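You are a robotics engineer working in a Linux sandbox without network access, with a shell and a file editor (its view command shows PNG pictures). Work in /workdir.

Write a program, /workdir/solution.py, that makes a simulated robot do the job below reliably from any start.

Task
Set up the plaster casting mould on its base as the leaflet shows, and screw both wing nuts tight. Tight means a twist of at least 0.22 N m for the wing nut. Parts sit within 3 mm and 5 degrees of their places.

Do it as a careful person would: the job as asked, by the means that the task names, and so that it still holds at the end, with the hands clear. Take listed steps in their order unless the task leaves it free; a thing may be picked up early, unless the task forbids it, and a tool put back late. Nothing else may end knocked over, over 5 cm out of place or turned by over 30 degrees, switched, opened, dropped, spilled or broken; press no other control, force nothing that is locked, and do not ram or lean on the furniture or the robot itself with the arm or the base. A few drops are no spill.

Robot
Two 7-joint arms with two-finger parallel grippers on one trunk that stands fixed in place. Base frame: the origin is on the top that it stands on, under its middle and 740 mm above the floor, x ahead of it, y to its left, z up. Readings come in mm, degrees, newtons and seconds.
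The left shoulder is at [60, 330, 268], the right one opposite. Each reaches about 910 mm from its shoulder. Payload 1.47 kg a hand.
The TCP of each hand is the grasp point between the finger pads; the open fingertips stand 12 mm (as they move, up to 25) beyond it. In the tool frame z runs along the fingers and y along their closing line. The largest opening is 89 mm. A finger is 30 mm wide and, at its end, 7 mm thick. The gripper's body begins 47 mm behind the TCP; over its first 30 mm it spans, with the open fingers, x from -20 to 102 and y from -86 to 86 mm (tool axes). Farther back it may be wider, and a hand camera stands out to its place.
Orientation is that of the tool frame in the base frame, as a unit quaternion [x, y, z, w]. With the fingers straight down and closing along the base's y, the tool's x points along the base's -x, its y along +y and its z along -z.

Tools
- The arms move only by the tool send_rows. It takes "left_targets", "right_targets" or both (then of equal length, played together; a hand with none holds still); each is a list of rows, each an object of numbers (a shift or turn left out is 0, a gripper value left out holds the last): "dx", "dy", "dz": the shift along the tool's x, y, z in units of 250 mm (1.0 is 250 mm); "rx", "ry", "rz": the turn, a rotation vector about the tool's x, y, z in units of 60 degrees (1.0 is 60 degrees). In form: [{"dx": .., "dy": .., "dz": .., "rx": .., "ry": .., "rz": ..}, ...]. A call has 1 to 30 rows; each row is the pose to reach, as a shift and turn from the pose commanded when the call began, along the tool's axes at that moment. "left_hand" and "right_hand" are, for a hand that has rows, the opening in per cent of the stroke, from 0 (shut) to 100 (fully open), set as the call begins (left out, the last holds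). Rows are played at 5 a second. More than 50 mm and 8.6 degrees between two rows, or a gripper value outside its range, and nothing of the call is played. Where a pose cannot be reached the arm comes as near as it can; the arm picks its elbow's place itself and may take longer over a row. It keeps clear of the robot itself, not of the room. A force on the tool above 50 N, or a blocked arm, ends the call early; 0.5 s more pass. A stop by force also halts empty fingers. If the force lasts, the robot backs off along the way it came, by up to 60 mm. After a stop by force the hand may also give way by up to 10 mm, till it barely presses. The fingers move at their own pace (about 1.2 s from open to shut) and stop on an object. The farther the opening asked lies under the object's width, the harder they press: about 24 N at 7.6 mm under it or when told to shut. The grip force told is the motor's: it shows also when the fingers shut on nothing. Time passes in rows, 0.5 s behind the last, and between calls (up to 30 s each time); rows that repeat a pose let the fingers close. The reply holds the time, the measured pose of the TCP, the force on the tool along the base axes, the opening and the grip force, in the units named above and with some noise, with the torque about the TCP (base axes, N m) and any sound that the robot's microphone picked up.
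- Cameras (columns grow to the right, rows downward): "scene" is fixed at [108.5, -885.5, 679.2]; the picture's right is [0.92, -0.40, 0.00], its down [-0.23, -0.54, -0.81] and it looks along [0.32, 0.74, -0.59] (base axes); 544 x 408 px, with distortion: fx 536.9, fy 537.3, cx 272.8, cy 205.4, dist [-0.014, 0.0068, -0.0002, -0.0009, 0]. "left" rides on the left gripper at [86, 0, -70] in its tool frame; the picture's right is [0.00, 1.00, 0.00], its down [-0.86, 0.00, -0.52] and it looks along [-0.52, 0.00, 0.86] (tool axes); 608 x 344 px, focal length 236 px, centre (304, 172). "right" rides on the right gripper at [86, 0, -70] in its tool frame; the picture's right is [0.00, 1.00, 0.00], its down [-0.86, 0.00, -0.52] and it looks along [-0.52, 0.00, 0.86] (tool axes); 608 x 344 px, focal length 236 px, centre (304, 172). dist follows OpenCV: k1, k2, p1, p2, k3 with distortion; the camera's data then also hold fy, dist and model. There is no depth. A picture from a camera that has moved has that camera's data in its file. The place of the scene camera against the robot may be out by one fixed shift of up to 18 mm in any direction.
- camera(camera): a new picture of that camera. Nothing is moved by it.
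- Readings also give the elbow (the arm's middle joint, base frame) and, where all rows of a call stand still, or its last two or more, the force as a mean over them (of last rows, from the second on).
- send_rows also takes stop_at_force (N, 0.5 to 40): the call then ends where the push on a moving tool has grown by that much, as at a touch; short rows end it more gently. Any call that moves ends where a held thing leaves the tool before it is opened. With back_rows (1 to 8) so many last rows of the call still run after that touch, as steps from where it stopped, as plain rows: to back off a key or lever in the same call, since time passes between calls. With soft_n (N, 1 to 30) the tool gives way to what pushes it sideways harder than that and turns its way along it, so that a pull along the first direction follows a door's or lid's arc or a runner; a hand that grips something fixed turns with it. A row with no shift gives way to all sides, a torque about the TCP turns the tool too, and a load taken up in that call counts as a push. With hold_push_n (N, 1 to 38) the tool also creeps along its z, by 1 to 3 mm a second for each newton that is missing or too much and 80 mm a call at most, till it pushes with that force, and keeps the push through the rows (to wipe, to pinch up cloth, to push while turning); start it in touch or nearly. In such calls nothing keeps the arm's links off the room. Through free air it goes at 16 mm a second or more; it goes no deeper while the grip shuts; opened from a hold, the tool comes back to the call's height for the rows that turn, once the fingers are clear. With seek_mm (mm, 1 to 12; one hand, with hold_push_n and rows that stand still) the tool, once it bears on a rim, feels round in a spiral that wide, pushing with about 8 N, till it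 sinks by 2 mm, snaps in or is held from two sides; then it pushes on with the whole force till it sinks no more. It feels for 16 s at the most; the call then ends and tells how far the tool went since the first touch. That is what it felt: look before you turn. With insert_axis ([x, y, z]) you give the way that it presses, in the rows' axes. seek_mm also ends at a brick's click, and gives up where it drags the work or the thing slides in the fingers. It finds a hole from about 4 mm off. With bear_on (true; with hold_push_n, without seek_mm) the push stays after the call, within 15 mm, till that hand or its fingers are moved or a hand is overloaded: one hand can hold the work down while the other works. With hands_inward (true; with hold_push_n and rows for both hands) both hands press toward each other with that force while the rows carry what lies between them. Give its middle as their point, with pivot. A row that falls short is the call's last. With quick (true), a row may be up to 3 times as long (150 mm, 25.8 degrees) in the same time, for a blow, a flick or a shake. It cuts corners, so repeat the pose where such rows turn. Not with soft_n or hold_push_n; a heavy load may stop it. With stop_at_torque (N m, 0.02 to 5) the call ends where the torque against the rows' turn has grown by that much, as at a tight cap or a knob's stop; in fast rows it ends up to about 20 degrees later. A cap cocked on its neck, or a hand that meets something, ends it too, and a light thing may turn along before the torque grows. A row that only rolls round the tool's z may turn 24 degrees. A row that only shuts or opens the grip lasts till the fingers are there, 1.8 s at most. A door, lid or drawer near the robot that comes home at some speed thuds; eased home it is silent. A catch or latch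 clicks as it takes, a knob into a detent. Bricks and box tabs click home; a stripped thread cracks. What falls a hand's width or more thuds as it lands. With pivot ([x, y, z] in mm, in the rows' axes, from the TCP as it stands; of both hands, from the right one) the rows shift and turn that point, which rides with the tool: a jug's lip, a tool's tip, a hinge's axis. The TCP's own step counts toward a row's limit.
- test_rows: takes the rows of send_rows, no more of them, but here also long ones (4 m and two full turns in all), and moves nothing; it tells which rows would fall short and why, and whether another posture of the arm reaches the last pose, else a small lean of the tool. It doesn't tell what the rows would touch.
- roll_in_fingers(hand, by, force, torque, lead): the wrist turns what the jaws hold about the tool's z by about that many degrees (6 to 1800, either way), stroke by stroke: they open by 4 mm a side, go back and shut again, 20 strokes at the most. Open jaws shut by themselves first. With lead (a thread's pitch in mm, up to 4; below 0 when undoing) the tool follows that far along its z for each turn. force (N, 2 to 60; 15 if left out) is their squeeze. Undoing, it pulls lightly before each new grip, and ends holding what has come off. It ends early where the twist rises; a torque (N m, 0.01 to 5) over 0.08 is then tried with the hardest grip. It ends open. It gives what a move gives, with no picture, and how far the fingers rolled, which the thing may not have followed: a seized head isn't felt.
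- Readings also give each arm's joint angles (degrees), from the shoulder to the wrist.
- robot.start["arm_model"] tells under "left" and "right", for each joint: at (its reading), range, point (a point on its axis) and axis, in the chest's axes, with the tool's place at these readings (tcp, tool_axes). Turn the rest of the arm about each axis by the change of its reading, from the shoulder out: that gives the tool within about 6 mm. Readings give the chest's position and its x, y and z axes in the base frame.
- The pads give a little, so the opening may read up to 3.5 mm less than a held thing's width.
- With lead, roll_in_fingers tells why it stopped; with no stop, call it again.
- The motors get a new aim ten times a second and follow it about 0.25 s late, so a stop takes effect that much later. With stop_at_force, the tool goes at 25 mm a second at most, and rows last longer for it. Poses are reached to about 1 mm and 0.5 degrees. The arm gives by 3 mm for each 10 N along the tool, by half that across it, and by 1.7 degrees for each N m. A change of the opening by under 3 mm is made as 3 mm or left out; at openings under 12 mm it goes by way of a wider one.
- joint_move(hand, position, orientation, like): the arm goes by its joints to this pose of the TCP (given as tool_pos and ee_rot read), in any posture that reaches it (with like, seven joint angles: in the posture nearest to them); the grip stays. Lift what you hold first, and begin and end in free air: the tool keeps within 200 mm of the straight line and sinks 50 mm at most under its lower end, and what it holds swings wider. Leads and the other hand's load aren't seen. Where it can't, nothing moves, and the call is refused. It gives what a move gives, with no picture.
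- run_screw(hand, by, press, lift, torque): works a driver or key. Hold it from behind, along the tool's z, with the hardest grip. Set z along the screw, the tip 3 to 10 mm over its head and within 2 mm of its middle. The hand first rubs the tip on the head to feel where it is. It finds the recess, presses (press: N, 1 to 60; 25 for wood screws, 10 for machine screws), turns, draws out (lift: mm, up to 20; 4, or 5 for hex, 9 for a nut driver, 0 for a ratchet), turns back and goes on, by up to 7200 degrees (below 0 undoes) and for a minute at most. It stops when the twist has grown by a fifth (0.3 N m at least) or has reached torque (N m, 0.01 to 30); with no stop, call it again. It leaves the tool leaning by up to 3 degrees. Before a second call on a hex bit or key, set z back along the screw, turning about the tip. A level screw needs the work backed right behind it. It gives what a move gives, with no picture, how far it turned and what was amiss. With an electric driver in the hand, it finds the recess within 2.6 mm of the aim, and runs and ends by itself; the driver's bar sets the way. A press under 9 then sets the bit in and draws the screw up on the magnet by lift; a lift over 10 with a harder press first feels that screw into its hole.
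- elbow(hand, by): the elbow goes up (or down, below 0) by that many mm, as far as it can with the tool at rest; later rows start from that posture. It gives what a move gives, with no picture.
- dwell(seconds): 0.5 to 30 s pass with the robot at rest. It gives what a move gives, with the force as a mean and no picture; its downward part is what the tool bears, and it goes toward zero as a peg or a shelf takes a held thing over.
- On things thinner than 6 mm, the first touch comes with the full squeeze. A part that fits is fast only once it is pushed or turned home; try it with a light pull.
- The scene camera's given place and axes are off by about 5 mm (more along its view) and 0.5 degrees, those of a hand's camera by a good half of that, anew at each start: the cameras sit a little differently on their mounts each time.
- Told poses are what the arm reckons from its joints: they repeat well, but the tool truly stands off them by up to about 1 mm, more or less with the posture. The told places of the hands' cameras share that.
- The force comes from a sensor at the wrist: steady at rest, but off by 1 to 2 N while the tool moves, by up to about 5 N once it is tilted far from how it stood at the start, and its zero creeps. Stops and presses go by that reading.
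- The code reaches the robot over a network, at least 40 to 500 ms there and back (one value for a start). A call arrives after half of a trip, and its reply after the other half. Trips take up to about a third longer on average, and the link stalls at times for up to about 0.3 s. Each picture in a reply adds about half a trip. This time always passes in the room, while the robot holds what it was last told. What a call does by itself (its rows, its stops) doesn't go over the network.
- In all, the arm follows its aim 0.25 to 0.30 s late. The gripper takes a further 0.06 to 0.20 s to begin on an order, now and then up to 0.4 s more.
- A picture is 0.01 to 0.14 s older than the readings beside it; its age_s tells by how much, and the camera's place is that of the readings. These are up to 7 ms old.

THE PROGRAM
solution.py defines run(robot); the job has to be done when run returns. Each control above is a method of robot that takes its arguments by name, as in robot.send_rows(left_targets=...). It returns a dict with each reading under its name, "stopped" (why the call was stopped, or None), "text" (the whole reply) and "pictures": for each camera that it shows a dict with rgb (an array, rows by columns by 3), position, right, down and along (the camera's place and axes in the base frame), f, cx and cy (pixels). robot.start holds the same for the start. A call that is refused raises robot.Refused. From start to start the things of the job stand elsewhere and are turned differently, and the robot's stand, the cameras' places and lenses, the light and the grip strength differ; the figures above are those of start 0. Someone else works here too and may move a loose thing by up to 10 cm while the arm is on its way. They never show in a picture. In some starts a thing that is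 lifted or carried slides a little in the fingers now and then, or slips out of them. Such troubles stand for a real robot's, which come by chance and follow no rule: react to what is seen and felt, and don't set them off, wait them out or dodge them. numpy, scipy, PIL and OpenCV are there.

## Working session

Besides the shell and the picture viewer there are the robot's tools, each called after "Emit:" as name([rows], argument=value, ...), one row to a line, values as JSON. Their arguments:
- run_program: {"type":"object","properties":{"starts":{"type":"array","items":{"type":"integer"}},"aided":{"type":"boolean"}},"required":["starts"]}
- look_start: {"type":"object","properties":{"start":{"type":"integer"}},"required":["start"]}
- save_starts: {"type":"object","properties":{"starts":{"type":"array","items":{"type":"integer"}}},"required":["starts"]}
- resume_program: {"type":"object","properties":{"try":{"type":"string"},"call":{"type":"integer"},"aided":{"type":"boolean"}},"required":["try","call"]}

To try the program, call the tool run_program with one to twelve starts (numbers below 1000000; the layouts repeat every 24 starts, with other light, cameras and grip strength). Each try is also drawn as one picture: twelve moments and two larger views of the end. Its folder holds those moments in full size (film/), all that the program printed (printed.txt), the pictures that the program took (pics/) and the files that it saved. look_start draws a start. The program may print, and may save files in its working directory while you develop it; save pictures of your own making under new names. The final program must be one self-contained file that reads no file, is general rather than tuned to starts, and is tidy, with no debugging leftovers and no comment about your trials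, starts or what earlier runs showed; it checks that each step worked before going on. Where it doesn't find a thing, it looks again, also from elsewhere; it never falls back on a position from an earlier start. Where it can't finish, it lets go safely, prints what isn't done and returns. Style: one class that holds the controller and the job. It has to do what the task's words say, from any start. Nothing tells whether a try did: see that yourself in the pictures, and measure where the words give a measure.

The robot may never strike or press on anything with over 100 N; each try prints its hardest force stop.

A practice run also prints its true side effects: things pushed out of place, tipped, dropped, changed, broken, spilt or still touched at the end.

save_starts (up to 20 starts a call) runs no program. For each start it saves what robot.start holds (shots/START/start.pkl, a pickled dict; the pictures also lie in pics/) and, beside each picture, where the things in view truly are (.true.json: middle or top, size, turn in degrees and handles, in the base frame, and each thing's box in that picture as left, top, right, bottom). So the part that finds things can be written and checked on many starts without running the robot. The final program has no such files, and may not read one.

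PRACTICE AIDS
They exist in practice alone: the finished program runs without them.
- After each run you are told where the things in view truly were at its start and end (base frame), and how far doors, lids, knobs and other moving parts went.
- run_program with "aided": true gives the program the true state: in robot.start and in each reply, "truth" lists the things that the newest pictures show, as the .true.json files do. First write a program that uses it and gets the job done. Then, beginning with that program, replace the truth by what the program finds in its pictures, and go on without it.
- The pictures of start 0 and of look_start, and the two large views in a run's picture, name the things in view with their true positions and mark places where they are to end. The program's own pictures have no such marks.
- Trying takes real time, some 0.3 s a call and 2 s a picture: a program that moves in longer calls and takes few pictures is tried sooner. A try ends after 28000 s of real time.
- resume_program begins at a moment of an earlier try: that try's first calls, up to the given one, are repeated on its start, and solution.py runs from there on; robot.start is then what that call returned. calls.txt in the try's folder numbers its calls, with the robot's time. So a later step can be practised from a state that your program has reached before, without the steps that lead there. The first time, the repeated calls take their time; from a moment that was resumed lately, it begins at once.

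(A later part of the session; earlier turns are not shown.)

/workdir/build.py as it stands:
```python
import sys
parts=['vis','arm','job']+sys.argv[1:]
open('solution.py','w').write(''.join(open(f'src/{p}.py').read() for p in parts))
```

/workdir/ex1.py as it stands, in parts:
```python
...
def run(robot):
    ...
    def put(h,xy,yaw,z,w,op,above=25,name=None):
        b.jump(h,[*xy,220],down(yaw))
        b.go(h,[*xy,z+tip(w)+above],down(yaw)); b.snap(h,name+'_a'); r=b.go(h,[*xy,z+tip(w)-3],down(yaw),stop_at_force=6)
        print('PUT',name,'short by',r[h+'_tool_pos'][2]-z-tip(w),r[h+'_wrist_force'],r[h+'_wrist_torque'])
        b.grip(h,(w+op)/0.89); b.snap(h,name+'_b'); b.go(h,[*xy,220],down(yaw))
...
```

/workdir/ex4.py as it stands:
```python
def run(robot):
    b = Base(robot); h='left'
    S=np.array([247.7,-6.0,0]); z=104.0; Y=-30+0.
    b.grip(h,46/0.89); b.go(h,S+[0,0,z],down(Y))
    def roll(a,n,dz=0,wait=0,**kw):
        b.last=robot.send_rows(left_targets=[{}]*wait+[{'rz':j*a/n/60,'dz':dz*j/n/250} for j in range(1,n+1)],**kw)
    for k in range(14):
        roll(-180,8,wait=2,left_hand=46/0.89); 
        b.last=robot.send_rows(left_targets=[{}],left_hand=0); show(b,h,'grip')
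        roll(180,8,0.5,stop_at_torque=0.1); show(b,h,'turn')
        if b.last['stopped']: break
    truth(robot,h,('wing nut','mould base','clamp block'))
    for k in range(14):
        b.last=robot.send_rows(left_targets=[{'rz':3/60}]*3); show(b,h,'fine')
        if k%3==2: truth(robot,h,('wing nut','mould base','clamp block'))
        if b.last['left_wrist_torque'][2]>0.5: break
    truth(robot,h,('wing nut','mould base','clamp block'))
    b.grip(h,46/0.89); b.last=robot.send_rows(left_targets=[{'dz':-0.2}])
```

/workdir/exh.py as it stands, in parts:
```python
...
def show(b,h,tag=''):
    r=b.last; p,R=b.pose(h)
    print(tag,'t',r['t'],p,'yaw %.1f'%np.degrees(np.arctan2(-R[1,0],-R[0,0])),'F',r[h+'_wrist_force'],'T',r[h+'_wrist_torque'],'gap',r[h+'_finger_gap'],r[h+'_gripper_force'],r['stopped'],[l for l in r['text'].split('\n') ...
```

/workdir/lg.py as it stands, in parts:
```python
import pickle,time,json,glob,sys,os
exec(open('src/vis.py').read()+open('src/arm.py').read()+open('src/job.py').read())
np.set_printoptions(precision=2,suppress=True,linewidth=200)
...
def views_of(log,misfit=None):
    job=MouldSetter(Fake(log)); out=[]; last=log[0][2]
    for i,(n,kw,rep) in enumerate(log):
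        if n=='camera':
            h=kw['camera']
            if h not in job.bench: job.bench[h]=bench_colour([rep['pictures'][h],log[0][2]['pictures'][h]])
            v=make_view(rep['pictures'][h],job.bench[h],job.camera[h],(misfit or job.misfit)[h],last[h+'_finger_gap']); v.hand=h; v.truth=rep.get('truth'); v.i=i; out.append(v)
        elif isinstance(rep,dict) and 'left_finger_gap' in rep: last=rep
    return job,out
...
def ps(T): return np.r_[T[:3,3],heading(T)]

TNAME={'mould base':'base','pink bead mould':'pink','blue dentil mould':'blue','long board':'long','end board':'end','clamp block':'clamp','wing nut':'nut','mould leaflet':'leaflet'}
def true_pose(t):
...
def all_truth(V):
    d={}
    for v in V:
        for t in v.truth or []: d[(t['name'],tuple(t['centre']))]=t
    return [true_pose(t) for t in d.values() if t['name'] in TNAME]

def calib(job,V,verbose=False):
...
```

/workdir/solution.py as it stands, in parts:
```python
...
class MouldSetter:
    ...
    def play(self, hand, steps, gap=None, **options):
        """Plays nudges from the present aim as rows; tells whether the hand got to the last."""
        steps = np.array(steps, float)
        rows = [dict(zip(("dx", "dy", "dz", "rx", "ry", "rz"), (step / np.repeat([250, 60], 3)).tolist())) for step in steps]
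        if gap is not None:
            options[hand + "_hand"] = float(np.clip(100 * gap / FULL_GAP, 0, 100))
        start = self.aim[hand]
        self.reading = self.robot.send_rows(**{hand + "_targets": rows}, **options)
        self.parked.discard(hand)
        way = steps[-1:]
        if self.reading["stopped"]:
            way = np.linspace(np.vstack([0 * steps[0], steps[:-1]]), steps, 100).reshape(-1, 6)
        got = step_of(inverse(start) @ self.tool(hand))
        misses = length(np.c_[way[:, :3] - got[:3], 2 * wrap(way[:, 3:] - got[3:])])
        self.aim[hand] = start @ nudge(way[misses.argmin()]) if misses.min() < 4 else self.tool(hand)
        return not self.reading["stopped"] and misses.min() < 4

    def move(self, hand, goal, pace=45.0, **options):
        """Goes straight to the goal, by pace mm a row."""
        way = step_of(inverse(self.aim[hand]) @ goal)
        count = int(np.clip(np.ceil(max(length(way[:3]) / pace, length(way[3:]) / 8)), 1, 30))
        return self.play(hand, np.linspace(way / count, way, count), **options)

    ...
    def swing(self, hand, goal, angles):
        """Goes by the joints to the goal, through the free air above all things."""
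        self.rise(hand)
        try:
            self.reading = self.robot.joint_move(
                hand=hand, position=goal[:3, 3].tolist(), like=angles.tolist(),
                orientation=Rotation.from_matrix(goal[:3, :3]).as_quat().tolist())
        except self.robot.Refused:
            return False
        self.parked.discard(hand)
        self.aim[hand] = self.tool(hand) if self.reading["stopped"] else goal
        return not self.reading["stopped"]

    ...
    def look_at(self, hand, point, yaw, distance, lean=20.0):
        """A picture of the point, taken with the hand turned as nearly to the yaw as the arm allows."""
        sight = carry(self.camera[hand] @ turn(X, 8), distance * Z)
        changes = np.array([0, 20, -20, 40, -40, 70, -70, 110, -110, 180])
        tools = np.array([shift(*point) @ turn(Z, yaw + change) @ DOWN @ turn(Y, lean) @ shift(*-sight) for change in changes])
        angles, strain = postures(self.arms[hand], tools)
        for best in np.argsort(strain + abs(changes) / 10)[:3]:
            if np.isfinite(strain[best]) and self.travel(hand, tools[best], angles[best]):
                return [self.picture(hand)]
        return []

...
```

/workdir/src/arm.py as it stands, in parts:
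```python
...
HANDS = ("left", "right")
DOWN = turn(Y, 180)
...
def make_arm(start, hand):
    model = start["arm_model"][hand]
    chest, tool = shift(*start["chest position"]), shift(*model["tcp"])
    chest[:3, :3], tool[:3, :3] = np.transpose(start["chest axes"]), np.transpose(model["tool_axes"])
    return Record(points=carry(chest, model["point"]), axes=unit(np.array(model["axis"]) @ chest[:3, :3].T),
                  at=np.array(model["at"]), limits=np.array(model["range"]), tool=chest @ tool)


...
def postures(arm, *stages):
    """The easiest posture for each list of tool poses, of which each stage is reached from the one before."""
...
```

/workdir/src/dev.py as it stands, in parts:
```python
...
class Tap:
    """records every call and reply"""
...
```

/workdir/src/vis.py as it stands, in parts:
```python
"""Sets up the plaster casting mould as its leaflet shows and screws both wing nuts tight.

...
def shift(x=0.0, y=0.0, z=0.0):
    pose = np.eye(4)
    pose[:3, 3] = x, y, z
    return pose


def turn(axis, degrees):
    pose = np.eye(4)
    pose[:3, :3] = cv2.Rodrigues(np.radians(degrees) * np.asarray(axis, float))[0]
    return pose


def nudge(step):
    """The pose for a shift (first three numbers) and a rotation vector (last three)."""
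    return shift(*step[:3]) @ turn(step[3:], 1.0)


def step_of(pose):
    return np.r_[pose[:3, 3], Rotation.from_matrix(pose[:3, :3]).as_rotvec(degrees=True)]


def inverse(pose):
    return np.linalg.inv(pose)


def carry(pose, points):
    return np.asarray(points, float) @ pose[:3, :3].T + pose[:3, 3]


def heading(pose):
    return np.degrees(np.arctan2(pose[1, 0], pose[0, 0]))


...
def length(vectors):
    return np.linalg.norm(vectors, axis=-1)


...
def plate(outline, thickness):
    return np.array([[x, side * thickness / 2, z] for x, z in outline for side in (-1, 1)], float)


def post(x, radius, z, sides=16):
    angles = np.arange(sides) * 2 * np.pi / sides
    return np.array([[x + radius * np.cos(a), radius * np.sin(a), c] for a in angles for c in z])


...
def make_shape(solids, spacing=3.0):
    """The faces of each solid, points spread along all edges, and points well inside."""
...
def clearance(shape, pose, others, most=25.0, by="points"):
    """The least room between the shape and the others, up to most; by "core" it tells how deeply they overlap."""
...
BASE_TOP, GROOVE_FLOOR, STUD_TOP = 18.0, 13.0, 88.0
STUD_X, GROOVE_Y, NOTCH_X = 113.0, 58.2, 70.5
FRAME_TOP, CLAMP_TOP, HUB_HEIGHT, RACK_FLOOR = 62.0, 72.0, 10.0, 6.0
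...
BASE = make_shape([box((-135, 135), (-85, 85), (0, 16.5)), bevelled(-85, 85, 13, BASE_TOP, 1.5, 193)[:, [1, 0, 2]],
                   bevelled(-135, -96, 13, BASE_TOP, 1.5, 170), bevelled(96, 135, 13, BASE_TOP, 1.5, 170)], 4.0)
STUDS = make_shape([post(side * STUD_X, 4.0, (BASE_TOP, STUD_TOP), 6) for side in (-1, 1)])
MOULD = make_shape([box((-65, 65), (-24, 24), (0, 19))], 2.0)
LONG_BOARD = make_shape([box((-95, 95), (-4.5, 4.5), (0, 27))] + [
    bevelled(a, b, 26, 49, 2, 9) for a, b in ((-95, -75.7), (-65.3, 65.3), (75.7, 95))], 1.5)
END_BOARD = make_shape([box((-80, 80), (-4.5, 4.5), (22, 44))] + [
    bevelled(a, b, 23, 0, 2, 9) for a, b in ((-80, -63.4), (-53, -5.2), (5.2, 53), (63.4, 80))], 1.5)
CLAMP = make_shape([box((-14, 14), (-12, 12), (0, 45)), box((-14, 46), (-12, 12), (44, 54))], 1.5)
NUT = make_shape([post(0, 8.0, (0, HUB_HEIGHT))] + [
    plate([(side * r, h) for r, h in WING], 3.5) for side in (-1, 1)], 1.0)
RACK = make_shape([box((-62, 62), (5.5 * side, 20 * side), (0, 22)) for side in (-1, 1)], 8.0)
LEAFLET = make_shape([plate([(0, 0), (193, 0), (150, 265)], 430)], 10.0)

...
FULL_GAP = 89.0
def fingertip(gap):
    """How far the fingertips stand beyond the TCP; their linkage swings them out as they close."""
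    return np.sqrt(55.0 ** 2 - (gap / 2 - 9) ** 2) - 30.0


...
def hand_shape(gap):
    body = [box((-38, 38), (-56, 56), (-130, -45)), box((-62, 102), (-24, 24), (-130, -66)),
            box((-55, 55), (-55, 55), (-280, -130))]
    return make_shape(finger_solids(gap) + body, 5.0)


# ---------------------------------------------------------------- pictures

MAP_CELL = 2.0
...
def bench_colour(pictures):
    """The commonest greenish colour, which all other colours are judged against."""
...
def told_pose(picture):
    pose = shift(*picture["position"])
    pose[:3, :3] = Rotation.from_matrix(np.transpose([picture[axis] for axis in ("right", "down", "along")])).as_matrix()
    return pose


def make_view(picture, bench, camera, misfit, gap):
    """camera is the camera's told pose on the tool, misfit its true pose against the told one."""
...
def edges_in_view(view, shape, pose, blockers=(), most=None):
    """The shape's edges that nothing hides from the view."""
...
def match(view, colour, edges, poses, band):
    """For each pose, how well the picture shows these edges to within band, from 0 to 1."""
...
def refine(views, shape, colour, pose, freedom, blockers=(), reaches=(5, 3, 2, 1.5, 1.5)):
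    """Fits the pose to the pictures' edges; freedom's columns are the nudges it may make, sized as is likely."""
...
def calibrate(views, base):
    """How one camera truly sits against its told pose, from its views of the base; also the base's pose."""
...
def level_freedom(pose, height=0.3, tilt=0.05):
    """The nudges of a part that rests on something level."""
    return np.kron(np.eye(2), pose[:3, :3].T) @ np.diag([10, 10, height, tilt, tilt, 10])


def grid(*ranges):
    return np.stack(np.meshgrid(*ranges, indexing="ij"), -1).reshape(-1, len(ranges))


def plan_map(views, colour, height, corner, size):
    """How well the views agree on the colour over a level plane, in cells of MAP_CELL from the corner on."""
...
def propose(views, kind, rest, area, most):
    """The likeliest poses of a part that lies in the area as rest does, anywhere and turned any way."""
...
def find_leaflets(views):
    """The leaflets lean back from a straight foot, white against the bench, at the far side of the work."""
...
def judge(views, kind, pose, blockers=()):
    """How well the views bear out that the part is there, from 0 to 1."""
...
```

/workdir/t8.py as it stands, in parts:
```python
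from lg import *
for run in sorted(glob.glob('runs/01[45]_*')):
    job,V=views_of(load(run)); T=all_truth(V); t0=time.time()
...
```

```bash
cd /workdir; python - <<'E'
s=open('src/vis.py').read()
s=s.replace("LEAFLET = make_shape([plate([(0, 0), (193, 0), (150, 265)], 430)], 10.0)","LEAFLET = make_shape([plate([(-5, 0), (190, 0), (145, 265)], 430)], 10.0)")
open('src/vis.py','w').write(s)
E
cat > src/job.py <<'E'


# ---------------------------------------------------------------- how each kind of part is gripped and where it goes

def grips_across(width, tips, offsets, tilts=(0, 20, -20), frame=np.eye(4), flips=(0, 180)):
    """Grips from above that close along the frame's y, with the fingertips at that height in it."""
    return [Record(pose=frame @ shift(x, 0, tips + 16 * abs(np.sin(np.radians(tilt)))) @ turn(Y, tilt) @ turn(Z, flip)
                   @ DOWN @ shift(z=-fingertip(width)), width=width, cost=abs(x - offsets[0]) / 15 + abs(tilt) / 6)
            for x in offsets for tilt in tilts for flip in flips]


def make_kind(name, shape, colour, count=1, **more):
    """entry: how far above its seat it can first touch; slack: how far above it may be let go; peck: its search step."""
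    usual = dict(rests=[np.eye(4)], top_colour=colour, turns=(0, 180), slack=2.5, peck=1.5)
    return Record(name=name, shape=shape, colour=colour, count=count, **{**usual, **more})


NUT_LYING, NUT_LEANING = shift(z=8) @ turn(X, 90), shift(z=4) @ turn(X, 30)
NUT_TIPS = grips_across(36, 2, [-15], [0], inverse(NUT_LYING) @ turn(Z, 90), [0])
BOARD = dict(rests=[shift(z=RACK_FLOOR)], top_colour="varnish")
SILICONE = dict(grips=grips_across(47, 8, [0, 25, -25]), entry=7.0, slack=4.5, peck=2.0)

FOOT = make_kind("base", BASE, "wood")
PINK = make_kind("pink mould", MOULD, "pink", **SILICONE)
BLUE = make_kind("blue mould", MOULD, "blue", **SILICONE)
LONG = make_kind("long board", LONG_BOARD, "brown", 3, grips=grips_across(9, 29, [0, 25, -25, 45, -45]),
                 entry=24.0, peck=0.9, **BOARD)
END = make_kind("end board", END_BOARD, "brown", 2, grips=grips_across(9, 24, [29, -29]), entry=44.0, **BOARD)
BLOCK = make_kind("clamp", CLAMP, "yellow", 2, grips=grips_across(24, 34, [6]), entry=70.0, turns=(0,), peck=1.0)
WING_NUT = make_kind("wing nut", NUT, "steel", 2, grips=grips_across(16, 2, [0], [0]), entry=10.0, peck=1.0,
                     turns=range(0, 180, 30), rests=[NUT_LYING, np.eye(4)], slack=4.0)
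KINDS = (PINK, BLUE, LONG, END, BLOCK, WING_NUT)

THREAD_TOP, PITCH, TIGHT = 78.0, 1.0, 0.36
PECKS = sorted(grid(*[range(-2, 3)] * 2), key=lambda step: length(step * (1.1, 1)))[:13]
WORK_AREA = ((0, -680), (620, 400))
TRAVEL_HEIGHT = 210.0
PARKING = {"left": shift(300, 400, 330) @ turn(Z, 180) @ DOWN, "right": shift(260, -560, 330) @ turn(Z, 130) @ DOWN}
SURVEY = {"left": ((440, 140, 180), (200, 170, 90), (280, -80, 220)),
          "right": ((240, -200, 150), (440, -250, 180), (330, -440, 110))}


def raised(pose, height=TRAVEL_HEIGHT):
    return shift(z=height - pose[2, 3]) @ pose


def around(pose, reach):
    return pose[:2, 3] - reach, pose[:2, 3] + reach


def apart(shape, one, other):
    """How far the shape's corners move between the two poses."""
    return length(carry(one, shape.corners) - carry(other, shape.corners)).max()


def variants(kind, pose):
    return [pose @ turn(Z, degrees) for degrees in kind.turns]


class MouldSetter:
    """A setback in any step raises RuntimeError; the step is then begun anew from what the cameras show."""

    def __init__(self, robot):
        self.robot = robot
        self.reading = robot.start
        self.arms = {hand: make_arm(robot.start, hand) for hand in HANDS}
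        self.aim = {hand: self.tool(hand) for hand in HANDS}
        self.camera = {hand: inverse(self.tool(hand)) @ told_pose(robot.start["pictures"][hand]) for hand in HANDS}
        self.misfit = {hand: np.eye(4) for hand in HANDS}
        self.bench = {}
        self.parked = set()
        self.base = Record(kind=FOOT, pose=None, seat=None)
        self.parts = [Record(kind=kind, pose=None, seat=None) for kind in KINDS for _ in range(kind.count)]
        self.fixtures = []
        self.overview = []
        self.load = None

    # ------------------------------------------------------------ moving

    def tool(self, hand):
        pose = shift(*self.reading[hand + "_tool_pos"])
        pose[:3, :3] = Rotation.from_quat(self.reading[hand + "_ee_rot"]).as_matrix()
        return pose

    def gap(self, hand):
        return self.reading[hand + "_finger_gap"]

    def play(self, hand, steps, gap=None, **options):
        """Plays nudges from the present aim as rows; tells whether the hand got to the last."""
        steps = np.array(steps, float)
        rows = [dict(zip(("dx", "dy", "dz", "rx", "ry", "rz"), (step / np.repeat([250, 60], 3)).tolist())) for step in steps]
        if gap is not None:
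            options[hand + "_hand"] = float(np.clip(100 * gap / FULL_GAP, 0, 100))
        start = self.aim[hand]
        self.reading = self.robot.send_rows(**{hand + "_targets": rows}, **options)
        self.parked.discard(hand)
        way = steps[-1:]
        if self.reading["stopped"]:
            way = np.linspace(np.vstack([0 * steps[0], steps[:-1]]), steps, 100).reshape(-1, 6)
        got = (inverse(start) @ self.tool(hand))
        twists = Rotation.from_rotvec(way[:, 3:], degrees=True).inv() * Rotation.from_matrix(got[:3, :3])
        misses = np.hypot(length(way[:, :3] - got[:3, 3]), 2 * np.degrees(twists.magnitude()))
        followed = misses.min() < 4 and "hold_push_n" not in options
        self.aim[hand] = start @ nudge(way[misses.argmin()]) if followed else self.tool(hand)
        return not self.reading["stopped"] and misses.min() < 4

    def move(self, hand, goal, pace=30.0, **options):
        """Goes straight to the goal, by pace mm a row."""
        way = step_of(inverse(self.aim[hand]) @ goal)
        count = int(np.clip(np.ceil(max(length(way[:3]) / pace, length(way[3:]) / 8)), 1, 30))
        return self.play(hand, np.linspace(way / count, way, count), **options)

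    def feel(self, hand, goal, pace=30.0, force=6.0):
        """Goes to the goal or to the first touch; tells how far above the goal the hand ends."""
        self.move(hand, goal, pace, stop_at_force=force)
        return self.tool(hand)[2, 3] - goal[2, 3]

    def approach(self, hand, goal):
        if self.feel(hand, goal) > 3 or length(self.tool(hand)[:3, 3] - goal[:3, 3]) > 4:
            raise RuntimeError("something is in the hand's way")

    def set_gap(self, hand, gap):
        if abs(self.gap(hand) - gap) > 1.5:
            self.play(hand, [np.zeros(6)], gap=gap)

    def rise(self, hand):
        if self.aim[hand][2, 3] < TRAVEL_HEIGHT - 10:
            self.move(hand, raised(self.aim[hand]))

    def swing(self, hand, goal, angles):
        """Goes by the joints to the goal, through the free air above all things."""
        self.rise(hand)
        try:
            self.reading = self.robot.joint_move(
                hand=hand, position=goal[:3, 3].tolist(), like=angles.tolist(),
                orientation=Rotation.from_matrix(goal[:3, :3]).as_quat().tolist())
        except self.robot.Refused:
            return False
        self.parked.discard(hand)
        self.aim[hand] = self.tool(hand) if self.reading["stopped"] else goal
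        return not self.reading["stopped"]

    def park(self, hand):
        if hand not in self.parked and self.swing(hand, PARKING[hand], postures(self.arms[hand], PARKING[hand][None])[0][0]):
            self.parked.add(hand)

    def travel(self, hand, goal, angles):
        self.park(HANDS[hand == "left"])
        return self.swing(hand, goal, angles)

    # ------------------------------------------------------------ looking

    def picture(self, hand):
        picture = self.robot.camera(camera=hand)["pictures"][hand]
        if hand not in self.bench:
            self.bench[hand] = bench_colour([picture, self.robot.start["pictures"][hand]])
        view = make_view(picture, self.bench[hand], self.camera[hand], self.misfit[hand], self.gap(hand))
        view.hand = hand
        return view

    def look_at(self, hand, point, yaw, distance, lean=20.0):
        """A picture of the point, taken with the hand turned as nearly to the yaw as the arm allows."""
        sight = carry(self.camera[hand] @ turn(X, 8), distance * Z)
        changes = np.array([0, 20, -20, 40, -40, 70, -70, 110, -110, 180])
        tools = np.array([shift(*point) @ turn(Z, yaw + change) @ DOWN @ turn(Y, lean) @ shift(*-sight) for change in changes])
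        angles, strain = postures(self.arms[hand], tools)
        for best in np.argsort(strain + abs(changes) / 10)[:4]:
            free = clearance(hand_shape(FULL_GAP), tools[best], self.fixtures, 60) > 50
            if np.isfinite(strain[best]) and free and self.travel(hand, tools[best], angles[best]):
                return [self.picture(hand)]
        return []

    def survey(self, turned=0):
        views = []
        for hand in HANDS:
            self.set_gap(hand, FULL_GAP)
            views += [view for x, y, yaw in SURVEY[hand] for view in self.look_at(hand, (x, y, 0), yaw + turned, 400)]
        return views

    def obstacles(self, without=None):
        """The shapes and poses of all that is known to stand on the bench."""
        things = [thing for thing in [self.base, *self.parts] if thing.pose is not None]
        found = [(thing.kind.shape, thing.pose) for thing in things if thing is not without]
        return found + [(STUDS, thing.pose) for thing in things if thing is self.base] + self.fixtures

    def fit(self, part, views, pose, reaches=(4, 2.5, 1.5, 1.5)):
        return refine(views, part.kind.shape, part.kind.colour, pose, level_freedom(pose), self.obstacles(part), reaches)[0]

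    def find(self, part, views, area):
        """The pose in the area that the views bear out best for the part, where nothing else stands; or None."""
        kind, others = part.kind, self.obstacles(part)
        solid = [] if part is self.base else others
        poses = [part.pose] if part.pose is not None else []
        poses += [pose for rest in kind.rests for pose in propose(views, kind, rest, area, 3 + kind.count)]
        poses = [self.fit(part, views, pose) for pose in poses if clearance(kind.shape, pose, solid, 0, "core") > -1.5]
        scores = [judge(views, kind, pose, others) for pose in poses]
        if part.pose is not None and poses:
            scores[0] += 0.03
        self.note("find", part, poses, scores)
        return poses[np.argmax(scores)] if max(scores, default=0) > 0.45 else None

    def follow(self, part, views):
        """Finds the part again in the newest view; tells whether it still is about where it was."""
        before, pose = part.pose, self.find(part, views[-1:], around(part.pose, 150))
        if pose is None:
            return False
        pose = min((pose, pose @ turn(Z, 180))[:1 + (len(part.kind.turns) > 1)], key=partial(apart, part.kind.shape, before))
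        moved = apart(part.kind.shape, pose, before)
        part.pose = self.fit(part, views if moved < 3 else views[-1:], pose, (2, 1.5, 1.5))
        for other in self.parts:
            if other.seat is not None:
                other.pose = self.base.pose @ other.seat
        return moved < 12

    def search(self, part):
        """Looks for a lost part: from two sides where it was last, then over the whole bench."""
        last, part.pose = part.pose, None
        if last is not None:
            hand = HANDS[int(last[1, 3] < 0)]
            self.set_gap(hand, FULL_GAP)
            views = [view for yaw in (130, 230) for view in self.look_at(hand, (*last[:2, 3], 0), yaw, 330)]
            part.pose = self.find(part, views, around(last, 200))
        for turned in (0, 50):
            if part.pose is None:
                part.pose = self.find(part, self.survey(turned), WORK_AREA)
        if part.pose is None:
            raise RuntimeError(f"the {part.kind.name} is not to be seen")

    def take_stock(self):
        """Finds all things, and learns from the base how each hand's camera truly sits."""
        self.overview = self.survey()
        self.fixtures = [(LEAFLET, pose) for pose in find_leaflets(self.overview)]
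        self.base.pose = self.find(self.base, self.overview, WORK_AREA)
        if self.base.pose is None:
            self.search(self.base)
        for hand in HANDS[::-1]:
            views = [view for view in self.overview if view.hand == hand]
            for yaw in (90, 180, 270):
                views += self.look_at(hand, carry(self.base.pose, 10 * Z), heading(self.base.pose) + yaw, 250, 10)
            self.misfit[hand], self.base.pose = calibrate(views, self.base.pose)
        for part in self.parts:
            part.pose = self.find(part, self.overview, WORK_AREA)
        self.fixtures += [(RACK, raised(part.pose, 0)) for part in self.parts
                          if part.kind in (LONG, END) and part.pose is not None]

    # ------------------------------------------------------------ planning

    def ease(self, hand, tools, gaps, without, sweep=0):
        """For each tool pose: the posture above it, the best of its gaps, and a cost that is infinite if it is out."""
        tools = np.array(tools)
        stages = [tools @ turn(Z, degrees) for degrees in range(sweep, -1, -45)]
        angles, costs = postures(self.arms[hand], *stages, np.array([raised(tool) for tool in tools]))
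        others, best_gaps = self.obstacles(without), [choice[-1] for choice in gaps]
        for number in np.flatnonzero(np.isfinite(costs)):
            tightness = []
            for rank, gap in enumerate(gaps[number]):
                room = clearance(hand_shape(gap), tools[number], others, 12)
                above = carry(tools[number], hand_shape(gap).corners)[:, 2].min() > -0.5
                tightness.append(rank + 24 / (room + 2) if room > 0.5 and above else np.inf)
                if room >= 8:
                    break
            best_gaps[number] = gaps[number][np.argmin(tightness)]
            costs[number] += min(tightness)
        return angles, best_gaps, costs

    def ways(self, part, sources, goals, grips, sweep=0):
        """All ways to carry the part from one of the source poses to one of the goal poses, the easiest first."""
        found = []
        for hand in HANDS:
            _, _, put_costs = self.ease(hand, [shift(z=part.kind.slack) @ goal @ grip.pose for grip in grips for goal in goals],
                                        [[grip.width + 4] for grip in grips for _ in goals], part, sweep)
            for grip, costs in zip(grips, put_costs.reshape(len(grips), -1)):
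                if np.isfinite(costs).any():
                    found += [Record(part=part, hand=hand, grip=grip, source=source, goals=costs, sweep=sweep)
                              for source in range(len(sources))]
        for hand in HANDS:
            mine = [way for way in found if way.hand == hand]
            takes = self.ease(hand, [sources[way.source] @ way.grip.pose for way in mine],
                              [[way.grip.width + more for more in (22, 13, 7)] for way in mine], part) if mine else ()
            for way, way.angles, way.gap, cost in zip(mine, *takes):
                way.cost = cost + way.grip.cost + way.goals.min()
        return sorted((way for way in found if np.isfinite(way.cost)), key=lambda way: way.cost)

    def free_spots(self, part, count=8):
        """Places on the bare bench, clear of all things and within reach of both hands if possible."""
        corner, size = np.array([100, -450]), np.array([200, 380])
        bare = np.uint8(plan_map(self.overview, "bench", 0, corner, size) > 0.45)
        room = cv2.distanceTransform(np.pad(cv2.medianBlur(bare, 5), 1), cv2.DIST_L2, 5)[1:-1, 1:-1] * MAP_CELL
        places = grid(*map(np.arange, room.shape))[:, ::-1] * MAP_CELL + corner
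        merit = np.minimum(room.ravel() - part.kind.shape.radius, 40) - length(places - (330, 0)) / 12
        merit[room.ravel() < part.kind.shape.radius + 8] = -np.inf
        ring, spots = make_shape([post(0, part.kind.shape.radius, (0, 30))], 8.0), []
        while len(spots) < count and np.isfinite(merit.max()):
            spot = shift(*places[merit.argmax()])
            merit[length(places - spot[:2, 3]) < 45] = -np.inf
            if clearance(ring, spot, self.obstacles(part)) > 8:
                spots.append(spot)
        return spots

    # ------------------------------------------------------------ taking and putting

    def take(self, way):
        hand, part, grip = way.hand, way.part, way.grip
        self.set_gap(hand, way.gap)
        if not self.travel(hand, raised(part.pose @ grip.pose), way.angles):
            raise RuntimeError(f"the {hand} hand can't get over the {part.kind.name}")
        views = []
        for look in range(2):
            if look:
                top = carry(part.pose, part.kind.shape.corners)[:, 2].max()
                self.approach(hand, raised(part.pose @ grip.pose, top + 45))
            views.append(self.picture(hand))
            before = part.pose
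            if not self.follow(part, views):
                self.rise(hand)
                if part.pose is before:
                    self.search(part)
                raise RuntimeError(f"the {part.kind.name} is no longer where it was")
        self.approach(hand, raised(part.pose @ grip.pose, self.aim[hand][2, 3]))
        if self.feel(hand, part.pose @ grip.pose, 3.0, 5.0) > 2.0:
            raise RuntimeError(f"the fingers don't get down beside the {part.kind.name}")
        self.set_gap(hand, 0)
        if not -4 < self.gap(hand) - grip.width < 2.5:
            self.set_gap(hand, way.gap)
            raise RuntimeError(f"the grip on the {part.kind.name} failed")
        slid = (inverse(self.tool(hand)) @ part.pose @ grip.pose)[:3, 3] * (1, 0, 1)
        self.load = Record(hand=hand, part=part, width=grip.width, source=self.aim[hand], source_gap=way.gap,
                           held=shift(*slid) @ inverse(grip.pose))
        self.rise(hand)
        self.check_load()

    def check_load(self):
        load = self.load
        if self.gap(load.hand) < load.width - 5:
            self.load = None
            load.part.pose = raised(self.tool(load.hand), 0)
            self.search(load.part)
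            raise RuntimeError(f"the {load.part.kind.name} slipped out of the fingers")

    def look_at_load(self):
        """Takes a picture and finds in it how the load now sits between the fingers."""
        load, kind = self.load, self.load.part.kind
        self.check_load()
        view = self.picture(load.hand)
        pad = view.tool @ shift(z=fingertip(load.width) - 8)
        pose = view.tool @ load.held
        slides = grid(np.arange(-12, 12.1, 1.5), np.arange(-6, 14.1, 1.5), np.arange(-16, 16.1, 4))
        poses = np.array([pad @ shift(x, 0, z) @ turn(Y, tilt) @ inverse(pad) @ pose for x, z, tilt in slides])
        best = poses[match(view, kind.colour, edges_in_view(view, kind.shape, pose, most=250), poses, 1.2).argmax()]
        fits = [refine([view], kind.shape, kind.colour, start, pivoted(start, pad, spread), reaches=reaches)
                for start, spread, reaches in ((pose, (0.15, 0.1, 0.1, 0.05, 0.1, 0.05), (2, 1.5)),
                                               (pose, (3, 0.1, 3, 0.05, 3, 0.05), (6, 4, 2.5, 1.5, 1.5)),
                                               (best, (3, 0.1, 3, 0.05, 3, 0.05), (4, 2.5, 1.5, 1.5)))]
        self.note("held", load, view, fits)
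        pose = max(zip(fits, (0.1, 0.02, 0)), key=lambda fit: fit[0][1] + fit[1])[0][0]
        load.held, load.part.pose = inverse(view.tool) @ pose, pose
        view.blockers.append((kind.shape, pose))
        return view

    def carry_to(self, goals, sweep=0):
        """Brings the load over the goal that is easiest to reach; tells which that is."""
        load = self.load
        tools = [shift(z=load.part.kind.slack) @ goal @ inverse(load.held) for goal in goals]
        angles, _, costs = self.ease(load.hand, tools, [[load.width + 4]] * len(goals), load.part, sweep)
        for best in np.argsort(costs)[:3]:
            arrived = np.isfinite(costs[best]) and self.travel(load.hand, raised(tools[best]), angles[best])
            self.check_load()
            if arrived:
                return best
        raise RuntimeError(f"the {load.part.kind.name} can't be brought to its place")

    def let_go(self, gap):
        self.set_gap(self.load.hand, gap)
        self.load = None

    def set_down(self, goals):
        """Puts the load on the bare bench, in one of the goal poses."""
        load = self.load
        goal = goals[self.carry_to(goals)]
        self.look_at_load()
        self.approach(load.hand, shift(z=15) @ goal @ inverse(load.held))
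        self.check_load()
        self.feel(load.hand, shift(z=-4) @ goal @ inverse(load.held), 1.5, 3.0)
        self.let_go(load.width + 16)
        load.part.pose = goal
        self.rise(load.hand)

    def put_back(self):
        """Gets rid of the load where it was taken from."""
        load = self.load
        self.travel(load.hand, raised(load.source), postures(self.arms[load.hand], load.source[None], raised(load.source)[None])[0][0])
        self.feel(load.hand, load.source, force=4.0)
        load.part.pose = self.tool(load.hand) @ load.held
        self.let_go(load.source_gap)
        self.rise(load.hand)

    def insert(self, seat, sweep=0):
        """Lowers the load into its seat on the base, feeling around where it doesn't go in at once."""
        load, kind = self.load, self.load.part.kind
        seat = variants(kind, seat)[self.carry_to(variants(kind, self.base.pose @ seat), sweep)]
        outward = shift(y=0.6 * np.sign(seat[1, 3]) * (kind is LONG))

        def above(height, offset=(0, 0)):
            return self.base.pose @ outward @ seat @ shift(*offset, height) @ inverse(load.held)

        views = [self.look_at_load()]
        if not self.follow(self.base, views):
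            raise RuntimeError("the base is no longer where it was")
        self.approach(load.hand, above(max(kind.entry + 12, 32)))
        for peck in PECKS:
            views[1:] = [self.look_at_load()]
            if not self.follow(self.base, views):
                raise RuntimeError("the base is no longer where it was")
            self.approach(load.hand, above(kind.entry + 3, kind.peck * peck))
            short = self.feel(load.hand, above(-1.5, kind.peck * peck), 2.0, 5.0) - 1.5
            self.note("peck", load, peck, short)
            self.check_load()
            if short < kind.slack:
                return seat
            self.move(load.hand, shift(z=kind.entry + 8 - short) @ self.aim[load.hand])
        raise RuntimeError(f"the {kind.name} doesn't go into its place")

    def confirm(self, part, hand, seat):
        """Looks whether the part that was just let go sits in its seat."""
        kind = part.kind
        self.move(hand, shift(z=60) @ self.aim[hand])
        view = self.picture(hand)
        part.pose = self.base.pose @ seat
        self.follow(self.base, [view])
        wanted = self.base.pose @ seat
        part.pose, quality = refine([view], kind.shape, kind.colour, wanted, level_freedom(wanted, 3, 1), self.obstacles(part))
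        self.note("confirm", part, wanted, quality)
        if quality < 0.4 or apart(kind.shape, part.pose, wanted) > 4:
            raise RuntimeError(f"the {kind.name} doesn't sit in its place")
        part.seat, part.pose = seat, wanted

    def relay(self, part, goals, sweep):
        """Lays the part where a grip is to be had that brings it to its goals; a lying nut is stood up there."""
        lying = part.kind is WING_NUT and part.pose[2, 2] < 0.7
        spots = [spot @ turn(Z, yaw) for spot in self.free_spots(part) for yaw in range(0, 360, 45)]
        onward = np.full(len(spots), np.inf)
        for way in self.ways(part, spots, goals, part.kind.grips, sweep) if spots else ():
            onward[way.source] = min(onward[way.source], way.cost)
        spots = [spots[number] for number in np.argsort(onward)[:24] if onward[number] < onward.min() + 6]
        lays = [spot @ NUT_LEANING for spot in spots] if lying else spots
        grips = [Record(**{**vars(grip), "pose": flip @ grip.pose}) for grip in NUT_TIPS for flip in [np.eye(4)]] if lying else part.kind.grips
        sources = [part.pose]
        if lying and part.pose[2, 1] < 0:
            part.pose = sources[0] = part.pose @ turn(Z, 180)
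        ways = self.ways(part, sources, lays, grips) if lays else []
        if not ways:
            raise RuntimeError(f"no grip on the {part.kind.name} is within reach")
        self.take(ways[0])
        self.set_down(lays)
        if lying:
            part.pose = part.pose @ inverse(NUT_LEANING) @ shift(y=6)

    def fetch(self, kind, seat, sweep=0):
        """Takes up a loose part of that kind, with a grip that can bring it to the seat."""
        loose = [part for part in self.parts if part.kind is kind and part.seat is None]
        if all(part.pose is None for part in loose):
            self.search(loose[0])
        loose = [part for part in loose if part.pose is not None]
        for _ in range(3):
            goals = variants(kind, self.base.pose @ seat)
            ways = [way for part in loose if part.pose[2, 2] > 0.7 for way in self.ways(part, [part.pose], goals, kind.grips, sweep)]
            if ways:
                return self.take(min(ways, key=lambda way: way.cost))
            loose = loose[:1]
            self.relay(loose[0], goals, sweep)
        raise RuntimeError(f"no grip brings the {kind.name} to its place")

    def place(self, kind, seat):
        self.fetch(kind, seat)
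        load = self.load
        seat = self.insert(seat)
        free = clearance(hand_shape(load.width + 12), self.tool(load.hand), self.obstacles(load.part)) > 1
        self.let_go(load.width + (12 if free else 4))
        self.confirm(load.part, load.hand, seat)

    # ------------------------------------------------------------ the wing nuts

    def twist(self, hand):
        """The torque with which the hand turns the nut home."""
        return self.reading[hand + "_wrist_torque"][2]

    def roll(self, hand, degrees, pace=22.5, sink=0.0, **options):
        count = int(np.ceil(abs(degrees) / pace))
        return self.play(hand, np.linspace(0, [0, 0, sink, 0, 0, degrees], count + 1)[1:], **options)

    def screw(self, kind, seat):
        self.fetch(kind, seat, 180)
        load, hand = self.load, self.load.hand
        seat = self.insert(seat, 180)
        start = self.aim[hand]
        self.roll(hand, 180, 12, hold_push_n=4.0)
        self.note("started", hand)
        self.check_load()
        turned = 180
        start = raised(start, self.tool(hand)[2, 3] + 1.0)
        self.let_go(46)
        for stroke in range(20):
            self.move_round(hand, start)
            self.set_gap(hand, 0)
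            self.note("grip", hand)
            seated = not self.roll(hand, 180, sink=PITCH / 2, stop_at_torque=0.1)
            self.note("stroke", hand)
            if seated:
                break
            start = shift(z=-PITCH / 2) @ start
            self.set_gap(hand, 46)
        for _ in range(30):
            self.play(hand, [[0, 0, 0, 0, 0, 4]] * 4)
            self.note("fine", hand)
            if self.twist(hand) > TIGHT:
                break
        self.set_gap(hand, 46)
        self.rise(hand)
        load.part.seat = raised(seat, CLAMP_TOP)
        load.part.pose = self.base.pose @ load.part.seat

    def move_round(self, hand, start):
        way = step_of(inverse(self.aim[hand]) @ start)
        way[3:] = 0, 0, -((-way[5]) % 360)
        self.play(hand, np.linspace(0, way, 10)[1:])

    # ------------------------------------------------------------ the job

    def steps(self):
        """The leaflet's steps: what goes where on the base."""
        near = -np.sign(self.base.pose[0, 1])
        ends = [turn(Z, yaw) for yaw in (0, 180)]
        return [(self.place, BLUE, shift(0, -29 * near, BASE_TOP)), (self.place, PINK, shift(0, 29 * near, BASE_TOP)),
                *[(self.place, LONG, shift(0, y, GROOVE_FLOOR)) for y in (0, GROOVE_Y, -GROOVE_Y)],
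                *[(self.place, END, end @ shift(-NOTCH_X, 0, BASE_TOP) @ turn(Z, 90)) for end in ends],
                *[(self.place, BLOCK, end @ shift(-STUD_X, 0, BASE_TOP)) for end in ends],
                *[(self.screw, WING_NUT, end @ shift(-STUD_X, 0, THREAD_TOP)) for end in ends]]

    def persist(self, action, *arguments):
        for attempt in range(8):
            try:
                return action(*arguments)
            except (RuntimeError, self.robot.Refused) as setback:
                print("Setback:", setback)
                if self.load:
                    self.put_back()
                for hand in HANDS:
                    self.rise(hand)
        raise RuntimeError("given up")

    def do_job(self):
        self.take_stock()
        for action, kind, seat in self.steps():
            self.persist(action, kind, seat)
        for hand in HANDS:
            self.park(hand)

    def note(self, *what):
        pass


def run(robot):
    MouldSetter(robot).do_job()
E
python - <<'E'
s=open('/workdir/src/vis.py').read()
s=s.replace('''def grid(*ranges):''','''def pivoted(pose, frame, spread):
    """The nudges of a part that shift it along the frame's axes and turn it about them."""
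    relative = inverse(pose) @ frame
    axes = relative[:3, :3]
    return np.block([[axes, np.radians(np.cross(relative[:3, 3], axes.T).T)], [0 * axes, axes]]) @ np.diag(spread)


def grid(*ranges):''')
open('/workdir/src/vis.py','w').write(s)
E
cat > src/main.py <<'E'
def _ps(T): return np.r_[T[:3,3],heading(T)].round(1)
class Dev(MouldSetter):
    def note(s, what, *a):
        n='#%d'%s.robot.n
        if what=='find':
            part,poses,scores=a
            o=np.argsort(scores)[::-1][:3]
            print(n,'find',part.kind.name,'; '.join('%s %.2f'%(_ps(poses[i]),scores[i]) for i in o[:1]),np.array(scores)[o[1:]])
        elif what=='held':
            load,view,fits=a
            print(n,'held',' | '.join('%s q%.2f'%(step_of(inverse(view.tool)@p@inverse(load.held))[[0,1,2,4]].round(1),q) for p,q in fits))
        elif what=='peck': print(n,'peck',a[1],'short %.1f'%a[2],s.reading[a[0].hand+'_wrist_force'])
        elif what=='confirm': print(n,'CONFIRM',a[0].kind.name,step_of(inverse(a[1])@a[0].pose).round(1),'q%.2f'%a[2],'t',s.reading['t'])
        else: print(n,what,_ps(s.tool(a[0])),s.reading[a[0]+'_wrist_force'],s.reading[a[0]+'_wrist_torque'],s.gap(a[0]))
    def take(s,way):
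        print('TAKE',way.part.kind.name,way.hand,'grip',step_of(way.grip.pose@DOWN).round(),'gap',way.gap,'cost %.1f'%way.cost)
        MouldSetter.take(s,way)
def run(robot):
    t0=_time.time()
    job = Dev(Tap(robot))
    try: job.do_job()
    finally: print('END t',job.reading['t'],'real',round(_time.time()-t0),'cpu',round(_time.process_time()))
E
cat > t9.py <<'E'
from lg import *
exec(open('src/dev.py').read()); exec(open('src/main.py').read())
log=load('015_start46'); job,V=views_of(log); T=all_truth(V); calib(job,V)
KN={'pink':PINK,'blue':BLUE,'long':LONG,'end':END,'clamp':BLOCK,'nut':WING_NUT}
for run in sorted(glob.glob('runs/01[45]_*'))[int(sys.argv[1]):int(sys.argv[2])]:
    log=load(run); job,V=views_of(log); T=all_truth(V); calib(job,V); job.overview=V[:6]
    job.fixtures=[(LEAFLET,p) for p in find_leaflets(V[:6])]; t0=time.time()
    job.base.pose=job.find(job.base,V[:6],WORK_AREA)
    for part in job.parts: part.pose=job.find(part,V[:6],WORK_AREA)
    job.fixtures += [(RACK, raised(part.pose, 0)) for part in job.parts if part.kind in (LONG, END)]
    print(run,'find %.1fs'%(time.time()-t0),[round(min(length(carry(p.pose,p.kind.shape.middle)-carry(t,p.kind.shape.middle)) for n,t in T if KN.get(n) is p.kind),1) for p in job.parts])
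    for act,kind,seat in job.steps():
        t0=time.time(); goals=variants(kind,job.base.pose@seat); sweep=180*(kind is WING_NUT)
        loose=[p for p in job.parts if p.kind is kind and p.seat is None]
        ways=[w for p in loose if p.pose[2,2]>.7 for w in job.ways(p,[p.pose],goals,kind.grips,sweep)]
        if ways:
            w=min(ways,key=lambda w:w.cost); part=w.part
            print('  ',kind.name,w.hand,step_of(w.grip.pose@DOWN).round()[[0,4,5]],w.gap,'%.1f'%w.cost,len(ways),'%.1fs'%(time.time()-t0))
        else:
            part=loose[0]
            job.take=lambda w: print('   relay',kind.name,w.hand,'%.1f'%w.cost,end=' ')
            job.set_down=lambda l: print(len(l),ps(l[0]),end=' ')
            try: job.relay(part,goals,sweep)
            except RuntimeError as e: print('   FAIL',e,end=' ')
            print('%.1fs'%(time.time()-t0))
        part.seat=seat; part.pose=job.base.pose@seat
E
python t9.py 0 2
```

```text
runs/014_start0 find 15.8s [np.float64(0.7), np.float64(0.5), np.float64(0.3), np.float64(0.4), np.float64(0.5), np.float64(0.6), np.float64(0.5), np.float64(0.4), np.float64(0.5), np.float64(0.3), np.float64(0.5)]
   blue mould right [  0.  -0. 180.] 69 3.4 22 0.3s
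   pink mould left [-0. -0.  0.] 69 8.6 36 0.3s
   long board left [-0. -0.  0.] 31 5.2 168 1.9s
   long board left [-0. -0.  0.] 31 5.4 110 1.1s
   long board left [-0. -0.  0.] 31 4.3 56 0.5s
   end board right [ 29.  -0. 180.] 31 5.8 21 0.5s
   end board right [ 29.  -0. 180.] 31 5.8 7 0.3s
   clamp right [  6.  -0. 180.] 46 5.7 8 0.2s
   clamp right [  6.  -0. 180.] 46 3.8 8 0.1s
   relay wing nut right 3.8 24 [366.  12.   4.  45.] 1.2s
   FAIL no grip on the wing nut is within reach 1.1s
runs/014_start15 find 14.2s [np.float64(0.7), np.float64(1.1), np.float64(0.3), np.float64(0.5), np.float64(0.3), np.float64(1.3), np.float64(1.2), np.float64(0.7), np.float64(0.7), np.float64(0.5), np.float64(0.5)]
   blue mould right [-0. -0.  0.] 69 5.5 34 0.3s
   pink mould left [  0.  -0. 180.] 69 8.6 36 0.3s
   long board left [-0. -0.  0.] 31 5.3 168 1.8s
   long board right [-0. -0.  0.] 31 5.3 110 1.2s
   long board left [-0. -0.  0.] 31 4.3 54 0.5s
   end board right [ 29.  -0. 180.] 31 7.3 20 0.5s
   end board right [ 29.  -0. 180.] 31 5.8 13 0.3s
   clamp right [15. 20.  0.] 46 8.9 2 0.2s
   clamp right [ 6. -0.  0.] 46 3.8 2 0.1s
   relay wing nut right 3.8 24 [296.  14.   4.  90.] 1.2s
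   FAIL no grip on the wing nut is within reach 1.2s
```

```bash
cd /workdir; cat > t10.py <<'E'
exec(open('t9.py').read().replace("except RuntimeError as e: print('   FAIL',e,end=' ')","""except RuntimeError as e:
                tool=part.pose@NUT_TIPS[0].pose; print(ps(part.pose),ps(tool),tool.round(2))
                for h in HANDS: print(postures(job.arms[h],tool[None],raised(tool)[None]))
                print([round(clearance(hand_shape(49),tool,[o]),1) for o in job.obstacles(part)],carry(tool,hand_shape(49).corners)[:,2].min())"""))
E
python t10.py 0 2 | grep -A9 relay
```

```text
   relay wing nut right 3.8 24 [366.  12.   4.  45.] 0.8s
[511.96 137.23   8.29  76.17] [526.52 133.64  26.55 -13.83] [[  0.97  -0.24   0.   526.52]
 [ -0.24  -0.97   0.   133.64]
 [  0.    -0.    -1.    26.55]
 [  0.     0.     0.     1.  ]]
(array([[ 22.83,   7.83,   0.  , 110.51,  -0.  ,  61.67,   9.  ]]), array([0.]))
(array([[44.82, 40.6 ,  0.  , 62.06, -0.  , 77.32, 58.66]]), array([0.22]))
[25.0, 25.0, 25.0, 25.0, 25.0, 25.0, 25.0, 25.0, 25.0, 25.0, 25.0, 25.0, np.float64(-3.0), 25.0, 25.0, 25.0, 25.0, 25.0, 25.0] 3.7742982188831107
0.8s
runs/014_start15 find 9.2s [np.float64(0.7), np.float64(1.1), np.float64(0.3), np.float64(0.5), np.float64(0.3), np.float64(1.3), np.float64(1.2), np.float64(0.7), np.float64(0.7), np.float64(0.5), np.float64(0.5)]
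--
   relay wing nut right 3.8 24 [296.  14.   4.  90.] 0.8s
[480.26  19.39   8.12 101.99] [494.93  22.5   26.38  11.99] [[  0.98   0.21   0.   494.93]
 [  0.21  -0.98   0.    22.5 ]
 [  0.    -0.    -1.    26.38]
 [  0.     0.     0.     1.  ]]
(array([[ 35.24,  12.78,   0.  , 104.05,  -0.  ,  63.18,  47.24]]), array([0.]))
(array([[39.02, 18.04,  0.  , 96.8 , -0.  , 65.16, 27.03]]), array([0.]))
[25.0, 25.0, 25.0, 25.0, 25.0, 25.0, 25.0, 25.0, 25.0, 25.0, 25.0, 25.0, np.float64(-17.3), 25.0, np.float64(24.9), 25.0, np.float64(24.8), 25.0, 25.0] 3.6113991443008473
0.8s
```

```bash
cd /workdir; python - <<'E'
s=open('src/job.py').read()
s=s.replace("turn(Z, 90), [0])","turn(Z, 90))")
a=s.index("        lays = [spot @ NUT_LEANING"); b=s.index("    def fetch(")
s=s[:a]+'''        if lying and part.pose[2, 1] < 0:
            part.pose = part.pose @ turn(Z, 180)
        for rest, grips in ((NUT_LEANING, NUT_TIPS[:1]), (NUT_LYING, NUT_TIPS)) if lying else ((np.eye(4), part.kind.grips),):
            lays = [spot @ rest for spot in spots]
            for way in self.ways(part, [part.pose], lays, grips)[:1] if lays else ():
                self.take(way)
                self.set_down(lays)
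                if rest is NUT_LEANING:
                    part.pose = part.pose @ inverse(rest) @ shift(y=6)
                return
        raise RuntimeError(f"no grip on the {part.kind.name} is within reach")

'''+s[b:]
s=s.replace("for _ in range(3):\n            goals","for _ in range(4):\n            goals")
open('src/job.py','w').write(s)
E
(python t9.py 2 8 > /tmp/a.txt &  python t9.py 8 14 > /tmp/b.txt; wait); cat /tmp/a.txt /tmp/b.txt | grep -E "runs|FAIL|relay|[0-9]{2}\.[0-9] [0-9]+ [0-9.]+s" | sed 's/np.float64//g' | cut -c1-130
```

```text
runs/014_start17 find 13.5s [(0.4), (0.8), (0.7), (0.7), (0.7), (0.6), (0.7), (0.3), (0.7), (0.6), (1.2)]
   pink mould left [  0.  -0. 180.] 69 10.1 26 0.2s
   long board left [  8.   0. 177.] 31 10.9 22 0.6s
   relay wing nut left 3.5 24 [330.   0.   4.   0.] 0.6s
   relay wing nut left 3.5 24 [436.  -8.   4.  45.] 0.7s
runs/014_start8 find 14.1s [(1.1), (0.3), (0.6), (0.6), (0.4), (0.8), (0.6), (0.7), (0.2), (1.0), (1.1)]
   relay wing nut left 5.2 24 [388. 144.   4.  90.] 0.7s
   relay wing nut right 3.5 24 [386. -82.   4.   0.] 0.9s
runs/015_start25 find 15.2s [(1.2), (1.3), (0.5), (0.3), (0.6), (0.6), (0.5), (1.7), (1.2), (0.3), (1.0)]
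   relay wing nut left 3.9 24 [316.  58.   4.   0.] 1.0s
   relay wing nut right 3.8 24 [242.  86.   4.  90.] 1.0s
runs/015_start27 find 15.0s [(0.5), (1.0), (1.9), (1.9), (0.9), (1.1), (1.4), (0.9), (0.9), (1.3), (1.3)]
   relay wing nut left 3.9 24 [366.  62.   4. 180.] 1.1s
   relay wing nut right 3.9 24 [350. 144.   4.  90.] 1.0s
runs/015_start34 find 14.9s [(0.5), (0.7), (0.7), (1.1), (1.0), (0.7), (0.7), (1.4), (0.8), (0.6), (0.4)]
   long board left [ 8. 20.  0.] 31 10.4 22 0.6s
   relay wing nut right 3.7 24 [204.  48.   4. -90.] 0.7s
   relay wing nut left 3.5 24 [428.  -8.   4. -45.] 0.9s
runs/015_start38 find 13.3s [(0.7), (0.6), (0.2), (0.3), (0.3), (0.5), (0.5), (0.5), (0.5), (1.1), (1.1)]
   relay wing nut left 3.5 24 [284.  40.   4.   0.] 0.5s
   relay wing nut left 3.5 24 [418.  20.   4.   0.] 0.7s
runs/015_start42 find 14.4s [(1.7), (1.8), (3.3), (3.2), (3.2), (2.0), (1.9), (1.6), (1.8), (3.3), (3.8)]
   relay wing nut left 3.7 24 [428.  42.   4.   0.] 1.0s
   relay wing nut left 3.6 24 [428.  42.   4. 180.] 1.1s
runs/015_start43 find 15.1s [(1.3), (1.5), (1.2), (1.2), (1.2), (1.2), (1.3), (1.5), (1.4), (1.5), (1.1)]
   relay wing nut left 3.7 24 [402.  36.   4. -90.] 1.1s
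   relay wing nut left 3.9 24 [402.  36.   4.  90.] 1.1sTraceback (most recent call last):
  File "/workdir/t9.py", line 10, in <module>
    job.fixtures += [(RACK, raised(part.pose, 0)) for part in job.parts if part.kind in (LONG, END)]
                            ~~~~~~^^^^^^^^^^^^^^
  File "<string>", line 583, in raised
TypeError: 'NoneType' object is not subscriptable
Traceback (most recent call last):
  File "/workdir/t9.py", line 11, in <module>
    print(run,'find %.1fs'%(time.time()-t0),[round(min(length(carry(p.pose,p.kind.shape.middle)-carry(t,p.kind.shape.middle)) for n,t in T if KN.get(n) is p.kind),1) for p in job.parts])
                                                   ~~~^^^^^^^^^^^^^^^^^^^^^^^^^^^^^^^^^^^^^^^^^^^^^^^^^^^^^^^^^^^^^^^^^^^^^^^^^^^^^^^^^^^^^^^^^^^^^^^^^^^^^^^^^^^^
  File "/workdir/t9.py", line 11, in <genexpr>
    print(run,'find %.1fs'%(time.time()-t0),[round(min(length(carry(p.pose,p.kind.shape.middle)-carry(t,p.kind.shape.middle)) for n,t in T if KN.get(n) is p.kind),1) for p in job.parts])
                                                              ~~~~~^^^^^^^^^^^^^^^^^^^^^^^^^^^^
  File "<string>", line 44, in carry
TypeError: 'NoneType' object is not subscriptable
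```

```bash
cd /workdir; python build.py dev main; python -c "import ast;ast.parse(open('solution.py').read())"
```

```text
(no output)
```

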